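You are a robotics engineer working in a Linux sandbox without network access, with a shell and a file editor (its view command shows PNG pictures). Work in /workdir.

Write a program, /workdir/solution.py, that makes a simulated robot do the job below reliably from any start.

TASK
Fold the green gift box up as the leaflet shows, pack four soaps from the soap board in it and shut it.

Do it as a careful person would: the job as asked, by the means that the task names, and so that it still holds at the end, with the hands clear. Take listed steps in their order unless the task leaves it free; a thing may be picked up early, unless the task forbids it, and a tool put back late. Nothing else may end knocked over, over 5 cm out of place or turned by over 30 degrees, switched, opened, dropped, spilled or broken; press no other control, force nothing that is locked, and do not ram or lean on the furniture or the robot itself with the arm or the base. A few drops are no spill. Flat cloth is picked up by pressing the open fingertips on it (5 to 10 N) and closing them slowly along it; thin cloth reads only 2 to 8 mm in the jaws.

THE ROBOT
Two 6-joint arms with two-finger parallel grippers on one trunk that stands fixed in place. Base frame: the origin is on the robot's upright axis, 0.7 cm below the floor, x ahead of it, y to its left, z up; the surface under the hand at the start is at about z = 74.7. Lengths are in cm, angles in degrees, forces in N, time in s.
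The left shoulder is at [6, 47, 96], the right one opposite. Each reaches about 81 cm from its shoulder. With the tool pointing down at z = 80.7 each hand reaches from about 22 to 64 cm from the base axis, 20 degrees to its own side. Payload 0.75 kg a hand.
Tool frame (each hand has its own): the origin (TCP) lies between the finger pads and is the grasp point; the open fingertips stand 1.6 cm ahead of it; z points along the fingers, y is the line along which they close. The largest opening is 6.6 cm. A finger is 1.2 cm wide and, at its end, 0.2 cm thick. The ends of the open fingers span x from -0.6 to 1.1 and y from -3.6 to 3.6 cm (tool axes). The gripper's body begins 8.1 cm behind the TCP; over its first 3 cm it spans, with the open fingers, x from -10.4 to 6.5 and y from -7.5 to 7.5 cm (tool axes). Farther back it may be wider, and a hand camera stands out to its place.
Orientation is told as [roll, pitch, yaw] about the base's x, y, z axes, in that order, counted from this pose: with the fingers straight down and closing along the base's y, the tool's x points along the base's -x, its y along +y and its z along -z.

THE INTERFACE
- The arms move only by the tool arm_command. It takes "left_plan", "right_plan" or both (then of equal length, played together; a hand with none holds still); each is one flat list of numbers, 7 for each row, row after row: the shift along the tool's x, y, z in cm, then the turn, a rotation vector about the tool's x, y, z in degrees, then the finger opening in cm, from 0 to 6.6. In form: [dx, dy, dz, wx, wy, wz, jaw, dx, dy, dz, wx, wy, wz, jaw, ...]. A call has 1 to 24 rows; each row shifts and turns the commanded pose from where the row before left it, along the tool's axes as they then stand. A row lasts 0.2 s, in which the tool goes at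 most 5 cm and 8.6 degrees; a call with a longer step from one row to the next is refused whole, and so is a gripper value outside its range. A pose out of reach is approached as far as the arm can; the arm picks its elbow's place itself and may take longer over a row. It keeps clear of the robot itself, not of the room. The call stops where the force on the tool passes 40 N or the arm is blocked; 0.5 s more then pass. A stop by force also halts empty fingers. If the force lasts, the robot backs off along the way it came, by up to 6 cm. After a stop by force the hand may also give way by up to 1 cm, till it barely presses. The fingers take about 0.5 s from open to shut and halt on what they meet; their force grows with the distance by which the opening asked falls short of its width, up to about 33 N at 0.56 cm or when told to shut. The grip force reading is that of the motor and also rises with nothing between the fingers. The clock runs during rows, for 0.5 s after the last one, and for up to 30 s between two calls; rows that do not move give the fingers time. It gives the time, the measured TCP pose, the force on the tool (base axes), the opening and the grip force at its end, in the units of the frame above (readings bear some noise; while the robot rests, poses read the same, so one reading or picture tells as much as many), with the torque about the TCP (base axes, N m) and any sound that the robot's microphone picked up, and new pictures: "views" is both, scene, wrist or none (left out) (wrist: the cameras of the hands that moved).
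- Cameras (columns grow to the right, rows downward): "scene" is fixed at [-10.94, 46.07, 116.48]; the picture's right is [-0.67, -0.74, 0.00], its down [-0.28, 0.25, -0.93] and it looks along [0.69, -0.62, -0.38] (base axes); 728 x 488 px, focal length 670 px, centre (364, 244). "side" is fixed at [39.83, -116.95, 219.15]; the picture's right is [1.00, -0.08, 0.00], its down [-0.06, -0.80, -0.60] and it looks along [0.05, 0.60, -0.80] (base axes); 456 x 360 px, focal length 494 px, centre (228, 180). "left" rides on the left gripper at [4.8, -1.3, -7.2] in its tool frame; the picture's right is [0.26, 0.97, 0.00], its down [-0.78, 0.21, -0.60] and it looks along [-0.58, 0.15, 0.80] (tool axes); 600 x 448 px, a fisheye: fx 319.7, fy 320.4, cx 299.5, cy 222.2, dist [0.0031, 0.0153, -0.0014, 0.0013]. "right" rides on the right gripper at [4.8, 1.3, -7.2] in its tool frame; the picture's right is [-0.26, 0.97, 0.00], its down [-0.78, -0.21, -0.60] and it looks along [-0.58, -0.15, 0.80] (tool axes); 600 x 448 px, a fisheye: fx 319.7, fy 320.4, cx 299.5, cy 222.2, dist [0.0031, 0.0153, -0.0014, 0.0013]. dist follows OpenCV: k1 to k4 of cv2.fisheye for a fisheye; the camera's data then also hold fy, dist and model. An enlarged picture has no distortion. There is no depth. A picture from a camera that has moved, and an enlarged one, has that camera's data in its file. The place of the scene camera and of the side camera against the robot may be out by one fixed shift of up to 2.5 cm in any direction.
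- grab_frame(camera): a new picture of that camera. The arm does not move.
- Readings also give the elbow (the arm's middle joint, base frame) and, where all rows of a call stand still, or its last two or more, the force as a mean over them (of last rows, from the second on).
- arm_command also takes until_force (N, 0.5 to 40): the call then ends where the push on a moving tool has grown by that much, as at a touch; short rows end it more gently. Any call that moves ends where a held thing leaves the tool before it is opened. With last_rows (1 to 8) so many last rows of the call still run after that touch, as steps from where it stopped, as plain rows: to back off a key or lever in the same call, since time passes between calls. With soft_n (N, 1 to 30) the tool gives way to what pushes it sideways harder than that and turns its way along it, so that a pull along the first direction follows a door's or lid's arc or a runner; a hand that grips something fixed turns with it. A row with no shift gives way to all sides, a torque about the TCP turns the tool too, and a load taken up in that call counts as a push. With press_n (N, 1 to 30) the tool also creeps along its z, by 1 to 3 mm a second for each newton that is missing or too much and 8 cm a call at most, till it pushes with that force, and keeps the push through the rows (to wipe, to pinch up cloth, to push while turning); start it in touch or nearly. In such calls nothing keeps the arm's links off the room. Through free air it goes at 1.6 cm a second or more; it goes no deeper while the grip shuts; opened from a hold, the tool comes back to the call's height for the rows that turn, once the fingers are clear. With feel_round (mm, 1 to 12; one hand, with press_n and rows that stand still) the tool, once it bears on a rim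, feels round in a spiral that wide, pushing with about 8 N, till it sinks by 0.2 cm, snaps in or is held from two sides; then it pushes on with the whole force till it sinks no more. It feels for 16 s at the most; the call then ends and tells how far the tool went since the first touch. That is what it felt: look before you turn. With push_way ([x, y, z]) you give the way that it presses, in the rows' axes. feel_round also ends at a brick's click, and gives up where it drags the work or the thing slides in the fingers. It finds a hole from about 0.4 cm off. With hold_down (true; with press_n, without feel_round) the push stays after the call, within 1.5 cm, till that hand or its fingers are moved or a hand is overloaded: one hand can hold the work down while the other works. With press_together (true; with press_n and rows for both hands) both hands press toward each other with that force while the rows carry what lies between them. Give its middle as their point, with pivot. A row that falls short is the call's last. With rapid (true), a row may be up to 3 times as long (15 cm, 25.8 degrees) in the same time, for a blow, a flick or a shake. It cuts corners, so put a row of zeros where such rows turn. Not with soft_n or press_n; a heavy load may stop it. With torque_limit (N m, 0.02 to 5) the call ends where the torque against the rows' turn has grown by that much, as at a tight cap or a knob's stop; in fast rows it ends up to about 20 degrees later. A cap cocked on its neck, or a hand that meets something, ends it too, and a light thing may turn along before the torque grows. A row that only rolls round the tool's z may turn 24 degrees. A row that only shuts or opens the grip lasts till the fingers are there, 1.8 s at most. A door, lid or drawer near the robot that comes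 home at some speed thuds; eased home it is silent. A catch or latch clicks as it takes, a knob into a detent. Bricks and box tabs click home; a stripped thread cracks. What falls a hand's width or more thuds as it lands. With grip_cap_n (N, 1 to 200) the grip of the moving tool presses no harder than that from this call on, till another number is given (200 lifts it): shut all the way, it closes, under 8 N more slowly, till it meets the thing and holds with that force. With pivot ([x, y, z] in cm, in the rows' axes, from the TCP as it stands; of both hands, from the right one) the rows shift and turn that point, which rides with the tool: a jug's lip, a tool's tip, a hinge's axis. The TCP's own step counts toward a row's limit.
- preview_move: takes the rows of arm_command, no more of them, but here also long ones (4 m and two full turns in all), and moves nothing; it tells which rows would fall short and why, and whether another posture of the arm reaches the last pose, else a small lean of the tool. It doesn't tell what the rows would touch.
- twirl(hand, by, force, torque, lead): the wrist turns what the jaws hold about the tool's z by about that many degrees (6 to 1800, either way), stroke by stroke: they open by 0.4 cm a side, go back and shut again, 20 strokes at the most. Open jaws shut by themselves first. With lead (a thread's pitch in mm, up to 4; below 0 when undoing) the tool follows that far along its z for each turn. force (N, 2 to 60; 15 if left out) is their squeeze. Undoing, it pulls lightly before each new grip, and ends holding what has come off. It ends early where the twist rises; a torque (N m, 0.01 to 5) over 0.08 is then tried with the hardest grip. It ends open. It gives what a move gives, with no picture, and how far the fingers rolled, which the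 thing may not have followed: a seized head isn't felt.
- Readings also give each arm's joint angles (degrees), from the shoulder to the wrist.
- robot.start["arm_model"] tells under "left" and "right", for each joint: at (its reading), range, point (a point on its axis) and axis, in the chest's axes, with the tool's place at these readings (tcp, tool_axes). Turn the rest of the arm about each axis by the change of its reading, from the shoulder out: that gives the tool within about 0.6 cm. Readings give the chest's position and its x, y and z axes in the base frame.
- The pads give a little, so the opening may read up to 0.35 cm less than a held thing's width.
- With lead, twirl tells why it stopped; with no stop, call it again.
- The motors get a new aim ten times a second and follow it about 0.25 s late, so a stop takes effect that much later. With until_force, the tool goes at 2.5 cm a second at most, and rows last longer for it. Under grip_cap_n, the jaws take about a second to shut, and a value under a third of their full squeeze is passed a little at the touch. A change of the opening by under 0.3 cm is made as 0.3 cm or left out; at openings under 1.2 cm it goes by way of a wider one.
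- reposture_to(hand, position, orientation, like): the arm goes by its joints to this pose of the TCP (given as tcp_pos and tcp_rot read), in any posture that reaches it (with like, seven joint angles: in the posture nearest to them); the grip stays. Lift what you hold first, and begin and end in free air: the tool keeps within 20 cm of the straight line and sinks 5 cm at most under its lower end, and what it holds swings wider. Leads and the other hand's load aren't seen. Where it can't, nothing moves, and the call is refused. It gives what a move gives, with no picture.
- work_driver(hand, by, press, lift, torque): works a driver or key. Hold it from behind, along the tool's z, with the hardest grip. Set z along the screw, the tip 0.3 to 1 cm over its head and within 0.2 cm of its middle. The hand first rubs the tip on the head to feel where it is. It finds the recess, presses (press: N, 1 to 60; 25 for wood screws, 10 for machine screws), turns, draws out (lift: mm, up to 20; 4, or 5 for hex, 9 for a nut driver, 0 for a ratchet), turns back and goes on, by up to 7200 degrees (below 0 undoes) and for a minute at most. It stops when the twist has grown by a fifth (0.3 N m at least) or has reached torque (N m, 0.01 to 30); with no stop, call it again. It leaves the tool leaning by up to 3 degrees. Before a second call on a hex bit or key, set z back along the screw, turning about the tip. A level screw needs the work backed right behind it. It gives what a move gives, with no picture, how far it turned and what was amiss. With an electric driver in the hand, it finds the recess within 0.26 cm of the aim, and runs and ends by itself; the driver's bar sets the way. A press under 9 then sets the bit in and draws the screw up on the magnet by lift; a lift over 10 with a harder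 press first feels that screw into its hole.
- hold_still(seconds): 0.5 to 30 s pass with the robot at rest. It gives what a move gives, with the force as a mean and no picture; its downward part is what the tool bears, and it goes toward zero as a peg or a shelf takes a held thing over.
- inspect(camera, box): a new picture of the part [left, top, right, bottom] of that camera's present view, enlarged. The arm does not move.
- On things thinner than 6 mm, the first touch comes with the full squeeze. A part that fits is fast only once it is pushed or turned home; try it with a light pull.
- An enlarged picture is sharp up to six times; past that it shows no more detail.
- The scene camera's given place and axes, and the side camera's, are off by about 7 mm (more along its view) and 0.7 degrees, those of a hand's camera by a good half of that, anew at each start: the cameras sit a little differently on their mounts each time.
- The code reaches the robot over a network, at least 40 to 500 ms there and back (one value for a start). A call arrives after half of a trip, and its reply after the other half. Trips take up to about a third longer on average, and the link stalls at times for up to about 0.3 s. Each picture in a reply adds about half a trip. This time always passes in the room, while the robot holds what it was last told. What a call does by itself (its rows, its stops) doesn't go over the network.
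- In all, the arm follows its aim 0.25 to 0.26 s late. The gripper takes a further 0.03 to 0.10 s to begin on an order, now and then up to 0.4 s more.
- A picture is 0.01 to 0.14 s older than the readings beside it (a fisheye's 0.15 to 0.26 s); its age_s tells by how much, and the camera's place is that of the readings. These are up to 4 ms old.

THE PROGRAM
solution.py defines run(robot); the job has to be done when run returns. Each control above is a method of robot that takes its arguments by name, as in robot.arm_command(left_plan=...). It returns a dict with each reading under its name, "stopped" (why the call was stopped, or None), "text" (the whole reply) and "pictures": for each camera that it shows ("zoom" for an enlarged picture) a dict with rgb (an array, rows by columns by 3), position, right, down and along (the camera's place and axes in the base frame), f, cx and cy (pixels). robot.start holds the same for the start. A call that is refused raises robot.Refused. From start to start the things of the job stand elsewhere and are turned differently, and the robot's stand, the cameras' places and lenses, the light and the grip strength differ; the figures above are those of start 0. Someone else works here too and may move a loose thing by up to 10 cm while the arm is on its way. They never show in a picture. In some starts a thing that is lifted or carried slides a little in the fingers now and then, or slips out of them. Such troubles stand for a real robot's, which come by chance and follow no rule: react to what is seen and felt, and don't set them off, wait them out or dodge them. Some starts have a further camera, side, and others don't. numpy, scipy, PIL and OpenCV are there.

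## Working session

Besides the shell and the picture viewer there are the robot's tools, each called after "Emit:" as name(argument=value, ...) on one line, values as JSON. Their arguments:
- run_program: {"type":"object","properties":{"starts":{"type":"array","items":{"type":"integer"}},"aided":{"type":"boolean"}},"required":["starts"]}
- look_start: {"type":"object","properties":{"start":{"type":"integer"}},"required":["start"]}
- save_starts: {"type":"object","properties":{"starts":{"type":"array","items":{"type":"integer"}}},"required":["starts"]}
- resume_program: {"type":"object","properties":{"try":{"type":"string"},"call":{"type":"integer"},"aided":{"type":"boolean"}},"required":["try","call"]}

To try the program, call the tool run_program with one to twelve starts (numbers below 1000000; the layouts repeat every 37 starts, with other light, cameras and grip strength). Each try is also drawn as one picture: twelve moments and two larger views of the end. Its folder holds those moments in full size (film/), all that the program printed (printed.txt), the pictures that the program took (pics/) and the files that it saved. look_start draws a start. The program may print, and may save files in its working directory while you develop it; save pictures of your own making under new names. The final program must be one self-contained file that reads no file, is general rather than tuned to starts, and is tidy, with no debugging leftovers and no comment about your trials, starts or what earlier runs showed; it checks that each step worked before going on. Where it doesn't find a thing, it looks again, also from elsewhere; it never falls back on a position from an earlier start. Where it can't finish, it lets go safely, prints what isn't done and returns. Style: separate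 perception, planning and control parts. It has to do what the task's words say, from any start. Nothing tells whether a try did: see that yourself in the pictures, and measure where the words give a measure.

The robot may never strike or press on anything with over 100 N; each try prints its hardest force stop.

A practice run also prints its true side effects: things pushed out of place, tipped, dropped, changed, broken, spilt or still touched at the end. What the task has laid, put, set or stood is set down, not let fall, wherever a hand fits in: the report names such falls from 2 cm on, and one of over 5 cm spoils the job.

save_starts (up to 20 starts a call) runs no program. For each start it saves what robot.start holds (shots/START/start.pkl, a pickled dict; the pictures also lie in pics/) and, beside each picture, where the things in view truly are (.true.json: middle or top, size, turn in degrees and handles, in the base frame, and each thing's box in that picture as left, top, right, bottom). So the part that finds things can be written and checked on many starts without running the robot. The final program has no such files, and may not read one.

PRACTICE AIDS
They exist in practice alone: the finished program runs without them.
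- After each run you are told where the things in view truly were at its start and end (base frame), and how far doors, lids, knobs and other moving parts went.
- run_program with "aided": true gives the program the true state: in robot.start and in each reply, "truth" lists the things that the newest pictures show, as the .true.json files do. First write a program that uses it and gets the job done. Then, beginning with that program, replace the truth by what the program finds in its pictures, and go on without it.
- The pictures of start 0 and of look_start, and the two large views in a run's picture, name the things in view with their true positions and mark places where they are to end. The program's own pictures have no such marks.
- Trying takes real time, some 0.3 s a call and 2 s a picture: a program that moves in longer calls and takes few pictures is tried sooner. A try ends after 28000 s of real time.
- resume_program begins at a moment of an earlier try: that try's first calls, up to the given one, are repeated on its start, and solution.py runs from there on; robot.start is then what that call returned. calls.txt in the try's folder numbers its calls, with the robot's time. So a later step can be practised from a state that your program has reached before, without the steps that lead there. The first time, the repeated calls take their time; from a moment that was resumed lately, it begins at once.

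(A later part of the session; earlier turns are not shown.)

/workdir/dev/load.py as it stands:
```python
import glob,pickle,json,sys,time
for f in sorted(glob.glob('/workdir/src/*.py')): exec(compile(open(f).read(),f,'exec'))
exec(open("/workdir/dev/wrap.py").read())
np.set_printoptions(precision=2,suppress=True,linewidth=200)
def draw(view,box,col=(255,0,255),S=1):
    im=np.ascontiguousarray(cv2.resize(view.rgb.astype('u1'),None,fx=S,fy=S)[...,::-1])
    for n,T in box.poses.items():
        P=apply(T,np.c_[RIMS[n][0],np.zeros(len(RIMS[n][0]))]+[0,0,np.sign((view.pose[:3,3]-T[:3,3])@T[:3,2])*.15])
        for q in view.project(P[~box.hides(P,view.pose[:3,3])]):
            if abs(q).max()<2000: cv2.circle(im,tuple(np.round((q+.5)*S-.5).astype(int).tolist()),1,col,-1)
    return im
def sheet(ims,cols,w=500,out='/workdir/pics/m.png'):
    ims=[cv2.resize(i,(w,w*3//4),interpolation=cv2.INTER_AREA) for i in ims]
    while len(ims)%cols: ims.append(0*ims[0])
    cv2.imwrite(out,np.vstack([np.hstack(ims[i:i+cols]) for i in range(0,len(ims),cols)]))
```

```bash
cd /workdir && ls runs | tail -20 && cat s.sh && timeout 60 ./s.sh 102 | head -80
```

```text
096_start82
096_start84
096_start85
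096_start86
096_start87
096_start88
096_start89
096_start90
102_start100
102_start1027
102_start103
102_start106
102_start108
102_start109
102_start110
102_start124
102_start127
102_start92
102_start93
102_start96
#!/bin/bash
# ./s.sh run : one compact line of events a start
cd /workdir; python3 - $1 <<'P'
import glob,re,sys,itertools
for d in sorted(glob.glob('runs/%s*'%sys.argv[1]),key=lambda d:int(d.split('start')[1])):
    o=[];L=open(d+'/log.txt').read().split('\n')
    for i,l in enumerate(L):
        w=l.split()
        if l.startswith('STEP'): o.append(f'|{w[1]}@{w[2]}')
        elif l.startswith('RECOVER'): o.append(f'R{w[1]}:'+''.join(x[0] for x in l.split(': ')[-1].split()[1:]))
        elif l.startswith('SLIDE'): o.append('~')
        elif l.startswith('FAILED'): o.append(f'FAILED{w[1]} '+[x for x in L[i:] if re.match(r'[\w<>.]+(Error|Up|Upset|Refused|Failed|Moved)',x)][0].split('.')[-1][:70])
        elif l.startswith('END'): o.append('END'+w[1]+' '+' '.join(L[i-1].split(']')[-1].split()[:-1]))
        elif '!!' in l and 'thud' in l: o.append('thud'+w[0])
    print(d.split('start')[1]+':',' '.join(o).replace(' ~','~').replace(' |','|'))
P
92: |0@0|1@81~|2@279|3@279~~|4@458|5@458|6@458|7@458|8@504|9@568|10@628|11@688~|12@748~|13@804~|14@1011 END1078 ba=89(88) li=87(94) fl=75(86)
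93: |0@0|1@78~~~~|2@281|3@281~~|4@458|5@458|6@458|7@458|8@504~|9@578|10@623|11@683~~|12@773~|13@830~|14@1065 END1134 ba=87(88) li=96(94) fl=70(86) w-=90(97)
96: |0@0|1@79~|2@246|3@246~~|4@373|5@373|6@373|7@373~~|8@431 R498:aws|9@588|10@633|11@695~|12@768~~|13@838~|14@1069~~~~ END1183 ba=90(88) li=88(94) fl=70(86) w-=91(99) w+=90(97)
100: |0@0|1@79~~~|2@299|3@299~~|4@428|5@428|6@428|7@428~|8@486~|9@569|10@616~|11@705~~|12@776~~|13@845~ R989:sinwisb~|14@1123~ END1202 ba=89(88) li=87(93) fl=78(87) w+=90(96)
103: |0@0|1@78~|2@273|3@273~~~|4@415|5@415|6@415|7@415|8@447|9@532|10@579|11@641~|12@717~|13@772~ R841:shso|14@1078 END1146 ba=89(88) li=87(94) fl=71(86) w-=90(97) w+=90(96)
106: |0@0|1@72~~|2@267|3@267~~|4@444|5@444|6@444|7@444|8@491~|9@566|10@612|11@673~|12@747~|13@805~|14@970~ END1051 ba=89(88) li=86(93) fl=88(87) w-=90(98) w+=90(97)
108: |0@0|1@78~ R176:aws R208:aws|2@293|3@293~~|4@424|5@424|6@424|7@424~|8@482~|9@574|10@620~|11@695|12@758~|13@814~ R892:sinwisb|14@1115 END1187 ba=88(88) li=94(93) fl=71(87)
109: |0@0|1@58~|2@257|3@257~~|4@406|5@406|6@406|7@406|8@452~|9@526|10@586|11@647~|12@707~~|13@795~|14@1038 END1107 ba=88(88) li=95(94) fl=76(86)
110: |0@0|1@82|2@232|3@232~~|4@358|5@358|6@358|7@358|8@405|9@468|10@499|11@561~|12@637~|13@710~ R791:sinwisb|14@1026 END1095 ba=87(88) li=93(94) fl=70(86) w-=90(98) w+=90(97)
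124: |0@0|1@80~~~|2@273|3@273|4@397|5@397|6@397|7@397|8@443~|9@539|10@584|11@645 R696:aws|12@767~|13@823~|14@1057 END1125 ba=89(88) li=85(94) fl=75(86)
127: |0@0|1@78~~~|2@289|3@289~~~~|4@445|5@445|6@445|7@445~|8@491~|9@575|10@621|11@666~~~~|12@779~~~|13@863~ R943:sinwisb R1019:shso R1180:shso|14@1306~~~~~ R1409:binae END1433 ba=88(88) li=96(93) fl=70(87) w-=90(97)
1027: |0@0|1@80~~~~~~|2@411|3@411~~|4@587|5@587|6@587|7@587|8@648~|9@724|10@769|11@830~|12@939|13@981~~|14@1230 END1302 ba=89(88) li=95(93) fl=72(87) w-=91(98) w+=90(97)
```

```bash
cd /workdir && ls runs/102_start109 | head -30 && grep -n "SLIDE\|STEP" runs/102_start109/log.txt | head -60; wc -l src/*
```

```text
calls.txt
cell.pkl
film
film.png
log.txt
look0062.pkl
look0073.pkl
look0077.pkl
look0088.pkl
look0092.pkl
look0103.pkl
look0108.pkl
look0119.pkl
look0123.pkl
look0132.pkl
look0137.pkl
look0148.pkl
look0152.pkl
look0164.pkl
look0169.pkl
look0182.pkl
look0186.pkl
look0197.pkl
look0201.pkl
look0212.pkl
look0216.pkl
look0227.pkl
look0231.pkl
look0242.pkl
look0246.pkl
1:STEP 0 0 find the blank [] real 0
33:STEP 1 58 raise the sides [] real 297
87:SLIDE [ 55.2 -32.5  73.8 -13.6] [ 44.7 -32.5  73.8 -13.6]
204:STEP 2 257 - [] real 920
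205:STEP 3 257 fold the ears in [] real 920
207:SLIDE [ 44.4 -33.7  73.8 -17.8] [ 39.9 -23.7  73.8 -17.8]
278:SLIDE [ 39.2 -23.9  73.8 -21.5] [ 42.2 -17.9  73.8  18.5]
326:STEP 4 406 - [] real 1656
327:STEP 5 406 - [] real 1656
328:STEP 6 406 - [] real 1656
329:STEP 7 406 crease the inner wall ['inner', 72, 24, 18] real 1656
370:STEP 8 452 roll the front wall over and lock it [] real 1757
372:SLIDE [ 40.6 -22.2  73.8   8.1] [ 39.1 -16.2  73.8   8.1]
429:STEP 9 526 crease the lid's flap ['flap', 114, 48, 35] real 1991
482:STEP 10 586 fold the lid's wings [('wing', 1), 176, 89, 84] real 2116
534:STEP 11 647 fold the lid's wings [('wing', -1), 176, 89, 84] real 2260
536:SLIDE [ 37.7 -15.5  73.8   0.8] [ 48.2 -17.5  73.8   0.8]
587:STEP 12 707 raise the back wall [] real 2400
589:SLIDE [ 49.  -17.   73.8  -0.3] [37.  -5.  73.8 -0.3]
600:SLIDE [ 40.  -14.8  73.8  -0.5] [37.  -4.8 73.8 -0.5]
661:STEP 13 795 pack the soaps [] real 2688
692:SLIDE [37.  -4.2 73.8 -0.4] [ 40.  -16.2  73.8  -0.4]
864:STEP 14 1038 shut the lid [] real 3209
   185 src/10_geometry.py
   129 src/20_box.py
   370 src/30_vision.py
    92 src/35_table.py
   104 src/37_soaps.py
   144 src/40_room.py
   277 src/45_strokes.py
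   260 src/47_planner.py
   107 src/48_plans.py
   107 src/50_arm.py
   132 src/60_driver.py
   215 src/65_cell.py
   311 src/70_job.py
  2433 total
```

View /workdir/runs/102_start109/film.png

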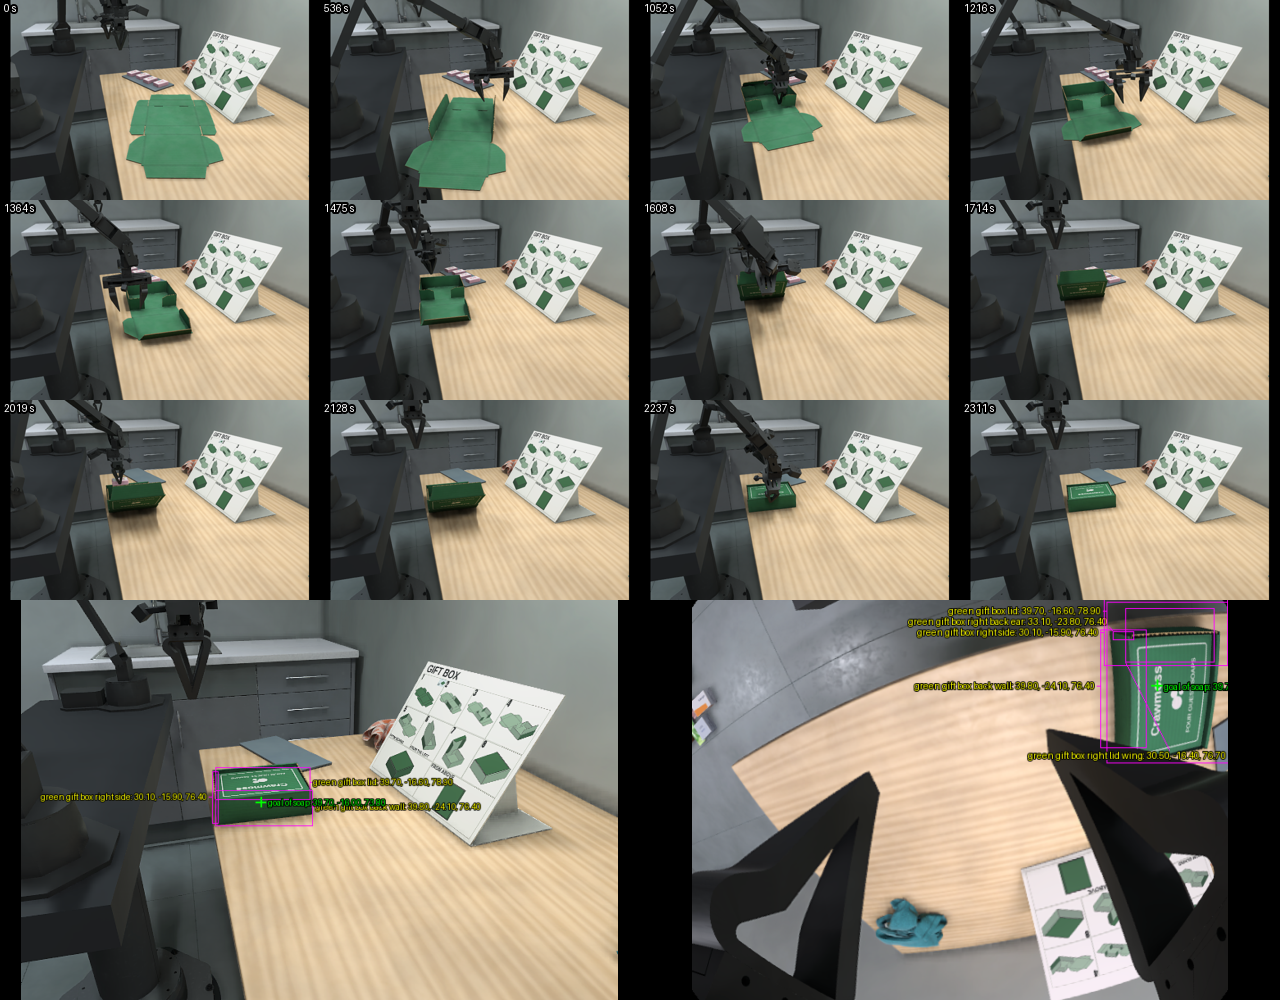

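```bash
cd /workdir && sed -n 580,700p runs/102_start109/log.txt | cut -c1-200; cat runs/102_start109/printed.txt | tail -5 | cut -c1-300
```

```text
699   !! ['stopped in row 3 (right hand): the held thing left the tool; the commanded pose is now the measured one']
  699 r at [ -7.6 -22.9   0.5] e [0. 0. 0.] F [2 0 7] gap 0.92 /1.0 2.7 w-=149
  700 r at [ -7.5 -22.9   0.5] e [-0.3 -0.   0. ] F [-7 -2 15] gap 0.88 /1.0 0.6 w-=151
  702 r at [ -9.1 -22.9   2.5] e [0.1 0.  0.1] F [11  2  0] gap 6.6 /6.6 0.1 w-=90 B=[ 48.7 -17.2  -0.1]
  703 r at [-10.1 -22.9   0.6] e [0. 0. 0.] F [6 1 0] gap 6.6 /6.6 0.2 B=[ 48.6 -17.2  -0. ]
  704 r at [-10.4 -22.8   8.6] e [-0.2  0.1  0.2] F [ 3  0 -4] gap 6.6 /6.6 0.0 
LOOK 707 [ 49.  -17.   -0.3] [ 0.1  0.2 -0.3] w-=91(90) 2s
STEP 12 707 raise the back wall [] real 2400
PREPARE 707
SLIDE [ 49.  -17.   73.8  -0.3] [37.  -5.  73.8 -0.3]
BEGIN 707 right drag_wall {'name': ('side', -1), 'along': 0, 'flip': 1, 'lean': 0}
  708 r at [ -8.  -11.7   9.8] e [ 0.2 -0.  -0.1] F [-4 -2  1] gap 5.41 /5.2 0.1 B=[ 48.6 -17.2  -0.1]
  709 r at [-9.5  0.  11.1] e [ 0.3  0.  -0.2] F [-3 -3  1] gap 3.91 /4.0 0.0 
LOOK 712 [ 49.  -17.1  -0.1] [ 0.   0.2 -0. ] 0s
  713 r at [-10.   -0.2   3. ] e [-0.3 -0.2 -0.3] F [1 0 2] gap 3.91 /4.0 0.1 
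  714 r at [-10.1  -0.3   2.7] e [-0.4 -0.3 -0.6] F [-1 -1  2] gap 0.24 /0.0 11.5 B=[ 48.3 -17.2   0. ]
  715 r at [-18.7   2.    3.1] e [ 0.1 -0.  -0.2] F [0 1 3] gap 0.24 /0.0 11.4 B=[ 39.6 -15.   -0.8] tilt=1
  716 r at [-9.7 -0.   3. ] e [-0.  -0.  -0.3] F [1 0 2] gap 4.05 /4.0 0.1 B=[ 39.7 -15.   -1. ] tilt=0
  717 r at [-9.9 -0.1 11.1] e [-0.1 -0.1 -0.2] F [ 0 -1 -3] gap 4.05 /4.0 0.1 
LOOK 720 [ 40.  -14.8  -0.5] [0.  0.2 0.4] 0s
SLIDE [ 40.  -14.8  73.8  -0.5] [37.  -4.8 73.8 -0.5]
BEGIN 720 left drag_wall {'name': ('side', -1), 'along': 3, 'flip': 1, 'lean': -20}
  721 r at [-10.3 -31.2  30.9] e [-0.3  0.   0.3] F [6 1 3] gap 6.43 /6.6 0.1 B=[ 39.7 -15.   -1.1]
  722 l at [-10.3   5.8  10.3] e [-0.5  0.1 -0.5] F [-4  9  0] gap 4.01 /4.0 0.0 B=[ 39.7 -15.   -1. ]
  723 l at [-10.3   5.8  10.3] e [-0.5  0.1 -0.5] F [-4  9  0] gap 4.01 /4.0 0.1 
LOOK 726 [ 40.  -14.7  -0.6] [0.1 0.3 0.3] 0s
  727 l at [-9.5  3.   3.3] e [0.2 0.  0. ] F [-4 10  1] gap 4.01 /4.0 0.1 
  728 l at [-9.4  2.8  3.4] e [ 0.3 -0.2  0.1] F [-4 11  1] gap 0.24 /0.0 12.3 B=[ 40.  -15.1  -1.1]
  729 l at [-12.6  12.6   3.3] e [ 0.1  0.1 -0.3] F [ 3 -9 -1] gap 0.24 /0.0 11.9 B=[36.9 -5.3 -1.8]
  730 l at [-12.7  13.    3.3] e [ 0.2 -0.  -0. ] F [ 1 -4  6] gap 0.24 /0.0 12.5 B=[36.9 -5.  -1.6]
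  731 l at [-9.6  3.2  3.1] e [ 0.2  0.2 -0.2] F [ 2 -2  2] gap 4.05 /4.0 0.0 
  732 l at [-9.9  6.1 10.2] e [-0.   0.4 -0.6] F [ 3 -8 -3] gap 4.05 /4.0 0.0 
LOOK 735 [37.2 -4.7 -1.6] [ 0.   0.3 -0.1] 0s
BEGIN 735 left pin {'point': (-4, 0, 0), 'force': 20, 'lean': 10, 'heading': 130, 'spin': 270}
  736 l at [-4.  -0.   9.4] e [-0.  -0.   0.2] F [-5  9  0] gap 0.0 /0.0 14.2 
LOOK 739 [37.2 -4.7 -1.7] [ 0.   0.2 -0.2] 0s
  740 l at [-4.  -0.2  1.8] e [-0.  -0.2  0. ] F [ 1 -1  2] gap 0.0 /0.0 13.6 
  741 l at [-4.2  0.1  0. ] e [-0.2  0.1 -0.2] F [  7 -12  16] gap 0.0 /0.0 13.3 B=[36.8 -5.  -1.6]
  742 l at [-4.2  0.1  0. ] e [-0.2  0.1 -0.2] F [ 5 -9 18] gap 0.0 /0.0 13.5 
BEGIN 742 right raise_back {'s': -1, 'flip': 1, 'lean': 0}
  743 r at [ -7.  -24.1   8.8] e [ 0.1 -0.1 -0.2] F [-1 -2  2] gap 5.03 /5.0 0.1 B=[36.8 -4.9 -1.6]
LOOK 746 [37.2 -4.9 -1.6] [ 0.   0.1 -0. ] 0s
  747 r at [ -8.5 -22.3   2.3] e [ 0.2  0.  -0.1] F [2 0 2] gap 5.03 /5.0 0.0 B=[36.8 -4.9 -1.4]
  748 r at [ -8.6 -22.3   2.3] e [ 0.2  0.  -0.1] F [ 0 -2  3] gap 0.31 /0.0 4.9 w-=104
  749 r at [ -8.8 -13.8  13.3] e [-0.1  0.3  0.2] F [-4 -6 -6] gap 0.41 /0.0 8.0 w-=102 ba=56 B=[36.8 -4.9 -1.5]
  751 r at [ -8.7 -18.8   9.7] e [0.  0.1 0.2] F [ 5  5 -2] gap 0.37 /0.0 6.3 w-=103 ba=30 li=3
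  752 r at [ -8.7 -18.8   9.7] e [0.  0.  0.2] F [0 0 0] gap 4.49 /4.5 0.0 w-=90 ba=20 li=-1
  753 r at [ -6.8 -18.3  17.4] e [ 0.  -0.   0.1] F [-1  0 -4] gap 4.49 /4.5 0.0 B=[36.8 -4.9 -1.6]
  754 l at [-5.3  1.7 10. ] e [-0.2  0.2 -1.1] F [ 2 -2 -3] gap 0.0 /0.0 13.6 B=[36.8 -4.8 -1.8]
LOOK 758 [37.  -4.8 -1.5] [-0.   0.1  0.3] ba=19(20) 1s
PREPARE 758
BEGIN 758 left pin {'point': (-4, 0, 0), 'force': 20, 'lean': 20, 'heading': 100, 'spin': 0}
  759 r at [ -6.3 -41.4  30.9] e [-0.1 -0.1  0.3] F [6 1 2] gap 6.6 /6.6 0.0 
  760 l at [-4.1  0.1  8.3] e [-0.1  0.1 -0.9] F [ 6 -9 -2] gap 0.0 /0.0 13.4 
LOOK 763 [37.1 -4.7 -1.4] [-0.   0.2  0.3] 0s
  764 l at [-4.   0.   1.9] e [0.  0.  0.2] F [ 2 -1  2] gap 0.0 /0.0 13.6 
  765 l at [-4.   0.2  0.2] e [-0.   0.2 -0. ] F [  7 -11  15] gap 0.0 /0.0 13.6 
  766 l at [-4.1  0.2  0.2] e [-0.1  0.2  0. ] F [  7 -14  18] gap 0.0 /0.0 13.4 B=[36.7 -4.7 -1.6]
BEGIN 766 right push_lid {'spin': 0}
  767 r at [ -0.1 -32.5  12.7] e [-0.1 -0.1 -0.1] F [1 0 3] gap 2.69 /0.0 0.0 
  768 r at [  0.2 -32.6   3.6] e [ 0.2 -0.1 -0.2] F [-5  0  3] gap 0.0 /0.0 0.0 
  769 r at [ -0.  -12.1  17.9] e [-0.  -0.2 -0.1] F [-5 -4  1] gap 0.0 /0.0 0.1 ba=71 li=9 B=[36.7 -4.3 -0.7]
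  770 r at [ 0.  -6.7 18.4] e [-0.  -0.1 -0. ] F [-5 -5  1] gap 0.0 /0.0 0.1 ba=88 e--=89
  772 r at [ -0.  -25.   12.5] e [-0.  -0.  -0.1] F [0 1 2] gap 0.0 /0.0 0.0 ba=38 e--=88 li=0
  773 l at [-4.7  3.6 10. ] e [-0.1  0.2 -0.6] F [ 4 -8 -3] gap 0.0 /0.0 13.9 
LOOK 777 [37.2 -4.1 -0.5] [0.2 0.3 0. ] ba=31(38) li=10(0) 33s
PREPARE 777
BEGIN 777 left pin {'point': (-4, 0, 0), 'force': 20, 'lean': 20, 'heading': 100, 'spin': 0}
  778 r at [ -7.1 -41.9  30.8] e [0.  0.1 0.1] F [ 1  0 -4] gap 6.6 /6.6 0.1 e+-=88 B=[36.7 -4.3 -0.5]
  779 l at [-3.9 -0.   9.6] e [ 0.1 -0.   0.4] F [-5  9  0] gap 0.0 /0.0 13.5 
LOOK 782 [37.2 -4.  -0.5] [ 0.1  0.3 -0. ] ba=32(38) li=8(0) 0s
  783 l at [-4.1 -0.1  1.8] e [-0.1 -0.1  0.1] F [ 1 -1  2] gap 0.0 /0.0 13.2 
  784 l at [-4.2  0.1  0.2] e [-0.2  0.1 -0. ] F [  6 -12  16] gap 0.0 /0.0 13.9 B=[36.7 -4.3 -0.6]
  785 l at [-4.2  0.1  0.2] e [-0.2  0.1 -0. ] F [  7 -13  19] gap 0.0 /0.0 13.5 B=[36.7 -4.2 -0.6]
BEGIN 785 right push_lid {'spin': 0}
  786 r at [ -0.1 -28.4  18.5] e [-0.1 -0.1 -0.1] F [1 0 3] gap 2.41 /0.0 0.1 
  787 r at [ -0.2 -28.3   9.4] e [-0.2 -0.  -0.2] F [0 1 3] gap 0.03 /0.0 0.0 
  788 r at [-0.2 -6.6 18.4] e [-0.2 -0.   0. ] F [-5 -5  1] gap 0.03 /0.0 0.1 ba=90 e--=90 li=8 B=[36.7 -4.2 -0.7]
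  790 r at [ -0.2 -24.8  12.6] e [-0.2  0.2  0. ] F [0 2 3] gap 0.03 /0.0 0.1 ba=41 e--=88 li=0
  791 l at [-4.7  3.5  9.9] e [-0.1  0.1 -0.8] F [ 4 -8 -2] gap 0.0 /0.0 14.1 B=[36.6 -4.1 -0.6]
LOOK 795 [37.1 -3.9 -0.4] [0.2 0.2 0.1] ba=37(41) li=6(0) 6s
STEP 13 795 pack the soaps [] real 2688
  796 r at [ -7.  -42.1  30.9] e [-0.   0.   0.3] F [ 3  0 -2] gap 6.6 /6.6 0.0 
  797 l at [-7.9 49.7 31.1] e [-0.2 -0.1  0.4] F [ 6 -1  2] gap 6.6 /6.6 0.1 B=[36.6 -4.1 -0.7]
  798 l at [-7.9 49.7 31.1] e [-0.2 -0.1  0.4] F [ 5 -1  2] gap 6.6 /6.6 0.0 
  799 l at [-5.6 43.8 30.9] e [0.1 0.1 0.2] F [-4  2 -3] gap 6.6 /6.6 0.1 
  801 l at [-5.7 33.9 30.7] e [-0.1  0.1  0.1] F [-4  4 -2] gap 6.6 /6.6 0.1 
  803 l at [-7.3 32.  30.6] e [ 0.1 -0.1 -0.1] F [ 6 -4  2] gap 6.6 /6.6 0.0 
  805 l at [-3.4 16.  30.7] e [ 0. -0.  0.] F [-5  6 -4] gap 6.6 /6.6 0.0 B=[36.6 -4.1 -0.6]
  807 l at [-9.1 15.6 30.4] e [ 0.2 -0.  -0.3] F [ 5 -7  3] gap 6.6 /6.6 0.1 
  811 l at [-7.8 50.  30.7] e [-0.   0.1  0.1] F [ 6 -1  2] gap 6.6 /6.6 0.1 B=[36.6 -4.1 -0.7]
  812 r at [ -5.1 -36.   30.5] e [-0.  -0.  -0.1] F [-5 -3 -2] gap 6.6 /6.6 0.1 
  814 r at [ -5.1 -25.9  30.7] e [0.  0.2 0. ] F [-5 -5 -3] gap 6.6 /6.6 0.2 
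  816 r at [ -7.1 -24.5  30.8] e [-0.1 -0.1  0.2] F [4 3 1] gap 6.6 /6.6 0.1 
  818 r at [-3.5 -8.3 30.5] e [-0.2 -0.1 -0.1] F [-5 -8 -5] gap 6.6 /6.6 0.0 
  820 r at [-9.  -8.  30.4] e [ 0.1 -0.1 -0.2] F [4 6 2] gap 6.6 /6.6 0.0 B=[36.6 -4.1 -0.8]
  824 r at [ -7.3 -42.3  31. ] e [-0.3 -0.1  0.3] F [6 1 3] gap 6.6 /6.6 0.0 B=[36.6 -4.1 -0.7]
  827 l at [-5.1 -0.7 17.2] e [0.  0.1 0. ] F [-4  5  1] gap 6.6 /6.6 0.1 B=[36.6 -4.1 -0.6]
  829 l at [-5.9 -1.3 14.9] e [-0. -0.  0.] F [-2  5  0] gap 6.6 /6.6 0.1 B=[36.6 -4.1 -0.7]
  830 l at [-3.1 -2.1 16.4] e [ 0.  -0.1 -0. ] F [-2  5  0] gap 6.6 /6.6 0.0 
  831 l at [-1.6 -3.2 19.9] e [ 0.1 -0.1 -0.1] F [-4 12 -1] gap 6.6 /6.6 0.1 B=[36.6 -4.1 -0.8]
  833 l at [ 5.8 36.2 29.4] e [ 0.2 -0.2 -0.2] F [ 7 -5  1] gap 6.6 /6.6 0.1 B=[36.6 -4.1 -0.7]
  834 l at [-7.6 49.8 30.7] e [ 0.1 -0.1  0.1] F [ 6 -1  3] gap 6.6 /6.6 0.1 
  835 r at [  7.  -18.9  24.1] e [-0.2  0.1 -0.3] F [-4 -6 -2] gap 6.6 /6.6 0.2 
  836 r at [-1.5  5.4 15.6] e [-0.3 -0.  -0.4] F [-2 -8  0] gap 6.6 /6.6 0.0 B=[36.6 -4.1 -0.6]
  838 r at [-2.  -2.  11.6] e [-0.   0.2 -0.5] F [ 4  5 -2] gap 6.6 /6.6 0.1 
  839 r at [-3.1 -2.  17.2] e [ 0.1  0.1 -0.6] F [ 4  3 -2] gap 6.6 /6.6 0.1 B=[36.6 -4.1 -0.7]
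  840 r at [-3.1 -1.9 17.8] e [-0.   0.1 -0.5] F [ 9  7 -1] gap 6.6 /6.6 0.0 
  842 r at [ -7.2 -42.   30.7] e [-0.1  0.2  0.1] F [5 1 2] gap 6.6 /6.6 0.1 
LOOK 844 [37.  -4.2 -0.4] [ 0.1 -0.   0.2] 1s
SOAPS 844 [12.  23.2  0.2 19.4][ 0.4  0.1 -0.4] [ 8.4 29.9  0.5 24.2][ 0.3  0.1 -0.2] [14.  15.8  0.5 23.9][ 0.2  0.1 -0.2] [17.4  8.9  0.6 19.4][ 0.  -0.  -0.1] 7s
PREPARE 844
SLIDE [37.  -4.2 73.8 -0.4] [ 40.  -16.2  73.8  -0.4]
BEGIN 844 left drag_wall {'name': ('side', -1), 'along': 3, 'flip': 1, 'lean': -20}
  845 l at [-9.9  5.8 11. ] e [-0.   0.   0.2] F [-2  5  2] gap 4.11 /4.0 0.1 B=[36.6 -4.1 -0.6]
LOOK 848 [36.9 -4.   0.5] [-0.1  0.2  1.1] 0s
  849 l at [-9.8  3.   3.4] e [-0.1 -0.   0.1] F [-3  5  2] gap 4.11 /4.0 0.0 
  850 l at [-9.7  2.7  3.5] e [-0.  -0.2  0.2] F [-4  7  1] gap 0.2 /0.0 27.9 B=[36.6 -4.1 -0.5]
  851 l at [-6.9 -8.5  3.5] e [ 0. -0. -0.] F [-6 12  2] gap 0.24 /0.0 11.6 B=[ 39.5 -15.1   1. ]
  852 l at [-6.7 -9.2  3.5] e [ 0.1 -0.2  0.2] F [-3  7  4] gap 0.24 /0.0 12.4 ba=40 B=[ 39.7 -15.8   1. ]
  853 l at [-9.6  2.9  3. ] e [ 0.1 -0.1 -0.3] F [-5 12  2] gap 4.05 /4.0 0.1 
```

```bash
cd /workdir && sed -n 1,34p runs/102_start109/log.txt | cut -c1-200; grep -n "SOAPS" runs/102_start109/log.txt | cut -c1-250; cat dev/map2.py; ls dev; ls runs/102_start109 | grep -v "^look\|^st"
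```

```text
STEP 0 0 find the blank [] real 0
  1 r at [ 29.4 -46.  104.7] e [-0.3 -0.   0.3] F [5 0 1] gap 6.6 /6.6 0.1 B=[ 54.  -32.4 -14.2]
  2 l at [ 29.5  46.2 104.7] e [-0.3  0.2  0.3] F [ 6 -1  1] gap 6.6 /6.6 0.1 
  3 l at [ 32.   39.6 104.1] e [ 0.2 -0.3 -0.3] F [-4  2 -2] gap 6.6 /6.6 0.1 
  5 l at [ 31.9  30.  104.4] e [ 0.2  0.  -0. ] F [-4  3 -3] gap 6.6 /6.6 0.1 
  7 l at [ 30.   28.2 104.3] e [ 0.1  0.  -0.1] F [ 6 -4  2] gap 6.6 /6.6 0.0 
  9 l at [ 33.9  12.3 104.3] e [ 0.1  0.2 -0.1] F [-5  7 -4] gap 6.6 /6.6 0.0 
  11 l at [ 28.   11.6 103.9] e [ 0.  -0.1 -0.5] F [ 5 -7  2] gap 6.6 /6.6 0.0 
  15 l at [ 29.6  46.  104.7] e [-0.2 -0.   0.3] F [ 5 -1  1] gap 6.6 /6.6 0.1 
  16 r at [ 32.  -39.8 104.2] e [ 0.2  0.  -0.2] F [-6 -2 -3] gap 6.6 /6.6 0.2 
  18 r at [ 31.8 -30.  104.2] e [ 0.   0.  -0.2] F [-5 -4 -3] gap 6.6 /6.6 0.0 
  20 r at [ 30.2 -28.2 104.3] e [ 0.3  0.  -0.1] F [6 3 3] gap 6.6 /6.6 0.1 
  22 r at [ 33.7 -12.  103.9] e [-0.1  0.1 -0.5] F [-6 -8 -4] gap 6.6 /6.6 0.1 B=[ 54.  -32.4 -14.4]
  24 r at [ 28.3 -11.5 103.9] e [ 0.4  0.2 -0.5] F [5 7 2] gap 6.6 /6.6 0.1 
  28 r at [ 29.7 -46.  104.4] e [-0.1  0.   0. ] F [5 1 1] gap 6.6 /6.6 0.1 B=[ 54.  -32.4 -14.2]
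SOAPS 30 [-20.3  46.9   0.6  43.9] [-14.8  41.8   0.6  38.4] [-4.7 30.4  0.7 39.4] [-10.3  35.6   0.7  43.4] 8s
  31 l at [-17.9  17.1  13.7] e [-0.3 -0.1 -0.1] F [-8  6  2] gap 6.6 /6.6 0.0 
  33 l at [-42.6  69.8  30.7] e [-0.1 -0.1 -0. ] F [6 0 2] gap 6.6 /6.6 0.0 
  34 r at [-0.1 -3.5 22.7] e [ 0.2  0.1 -0.1] F [-7 -5 -1] gap 6.6 /6.6 0.0 B=[ 54.  -32.4 -14.3]
  35 r at [ 5.1  8.2 11.7] e [ 0.2  0.1 -0.3] F [-7 -6  1] gap 6.6 /6.6 0.0 
  37 r at [ -1.2 -23.7   9.2] e [ 0.   0.1 -0.4] F [0 1 1] gap 6.6 /6.6 0.1 
  39 r at [ -9.1 -38.8   8.5] e [-0.3  0.2 -0.6] F [ 7 -4 -3] gap 6.6 /6.6 0.1 B=[ 54.  -32.4 -14.2]
  41 r at [  4.9 -28.    8.1] e [-0.3 -0.1 -0.6] F [ 8  1 -2] gap 6.6 /6.6 0.1 B=[ 54.  -32.4 -14.3]
  43 r at [-13.9  -4.2  14. ] e [-0.1  0.1  0.1] F [ 5  5 -2] gap 6.6 /6.6 0.0 
  45 r at [-17.   11.6  10.7] e [-0.2  0.1 -0.1] F [ -3 -10   1] gap 6.6 /6.6 0.1 
  47 r at [-11.3 -20.6  16.6] e [ 0.  -0.1 -0.1] F [ 8 -1 -1] gap 6.6 /6.6 0.0 
  48 r at [-11.8 -23.8  17.9] e [-0.1 -0.1 -0. ] F [ 7 -2 -1] gap 6.6 /6.6 0.0 
  50 r at [-9.6 -0.3 19. ] e [ 0.1  0.  -0. ] F [ 6  1 -2] gap 6.6 /6.6 0.1 
  52 r at [  4.6 -27.2  11.3] e [-0.2 -0.2  0. ] F [-7  4  2] gap 6.6 /6.6 0.1 
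  54 r at [ 2.6 -4.7  7.8] e [-0.1 -0.  -0.8] F [ 1 -1 -3] gap 6.6 /6.6 0.0 
  56 r at [-20.4 -19.4  31. ] e [-0.  -0.   0.2] F [6 2 2] gap 6.6 /6.6 0.0 B=[ 54.  -32.4 -14.2]
SOAPS 58 [-4.6 30.4  0.7 39.8] [-10.3  35.6   0.6  42.4] [-20.3  47.    0.6  42.6] [-14.7  41.8   0.6  38.6] 14s
STEP 1 58 raise the sides [] real 297
PREPARE 58
16:SOAPS 30 [-20.3  46.9   0.6  43.9] [-14.8  41.8   0.6  38.4] [-4.7 30.4  0.7 39.4] [-10.3  35.6   0.7  43.4] 8s
32:SOAPS 58 [-4.6 30.4  0.7 39.8] [-10.3  35.6   0.6  42.4] [-20.3  47.    0.6  42.6] [-14.7  41.8   0.6  38.6] 14s
690:SOAPS 844 [12.  23.2  0.2 19.4][ 0.4  0.1 -0.4] [ 8.4 29.9  0.5 24.2][ 0.3  0.1 -0.2] [14.  15.8  0.5 23.9][ 0.2  0.1 -0.2] [17.4  8.9  0.6 19.4][ 0.  -0.  -0.1] 7s
863:SOAPS 1038 [-4.  -3.3  0.4 -0. ][-0.1  0.2  0.2] [ 3.5 -3.3  0.2  1. ][-0.2  0.1  0. ] [-3.6  2.4  0.3 -0.2][-0.1  0.   0.1] [ 3.8  2.5  0.3 -0. ][-0.2  0.1  0.1] 7s
exec(open('/workdir/dev/load.py').read())
# top view: rectified picture with obstacle and table outlines
ims=[];S=4
for n in sys.argv[1:]:
    c,F,truth=undump(sorted(glob.glob(f'runs/*_start{n}/cell.pkl'))[-1]);c.chart(c.views);R=c.room
    x,y=np.meshgrid(np.arange(90,10,-1/S),np.arange(45,-85,-1/S),indexing='ij');P=np.stack([x,y,0*x+R.table],-1)
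    C=np.array([v.colours(v.project(P)) for v in c.views]);C[is_dark(C)]=np.nan
    import warnings;warnings.simplefilter('ignore');im=np.ascontiguousarray(np.nan_to_num(np.nanmedian(C,0)).clip(0,255).astype('u1')[...,::-1])
    for m,col in ((R.support(P)>0,(255,255,0)),(R.clearance(P)<0,(0,255,255)),(R.clearance(P+5*EZ)<0,(0,0,255)),(R.clearance(P+14*EZ)<0,(255,0,255))):
        cv2.drawContours(im,cv2.findContours(m.astype('u1'),cv2.RETR_LIST,cv2.CHAIN_APPROX_NONE)[0],-1,col,1)
    cv2.putText(im,n,(5,20),0,.7,(255,255,255),2);ims.append(im)
while len(ims)%2: ims.append(0*im)
cv2.imwrite('pics/m.png',np.vstack([np.hstack(ims[i:i+2]) for i in range(0,len(ims),2)]))
cal.py
cal1.pkl
cal1.py
cal2.py
cal3.py
cal4.py
close.py
col1.py
dry.py
e.py
ed.py
edge.py
edges.py
err1.py
err2.py
err3.py
fit1.py
lib0.py
load.py
look.py
map1.py
map2.py
mask.py
mkviews.py
pk.py
plan1.py
raw.py
recal.py
relook.py
s.py
soap1.py
soap2.py
soap3.py
soap4.py
soap5.py
soap6.py
soap7.py
soap8.py
soap9.py
stands.py
support.py
surv2.py
sv.py
t_abort.py
t_grasp.py
t_job.py
t_survey.py
t_twist.py
t_x.py
tq1.py
track1.py
wrap.py
x.py
calls.txt
cell.pkl
film
film.png
log.txt
pics
printed.txt
soaps0860.pkl
soaps0862.pkl
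soaps0875.pkl
soaps0877.pkl
soaps0894.pkl
soaps0896.pkl
soaps0910.pkl
soaps0912.pkl
soaps0927.pkl
soaps0929.pkl
soaps0944.pkl
soaps0946.pkl
soaps0961.pkl
soaps0963.pkl
soaps0975.pkl
soaps0977.pkl
solution.py
sv0844.pkl
sv1038.pkl
tq.pkl
```

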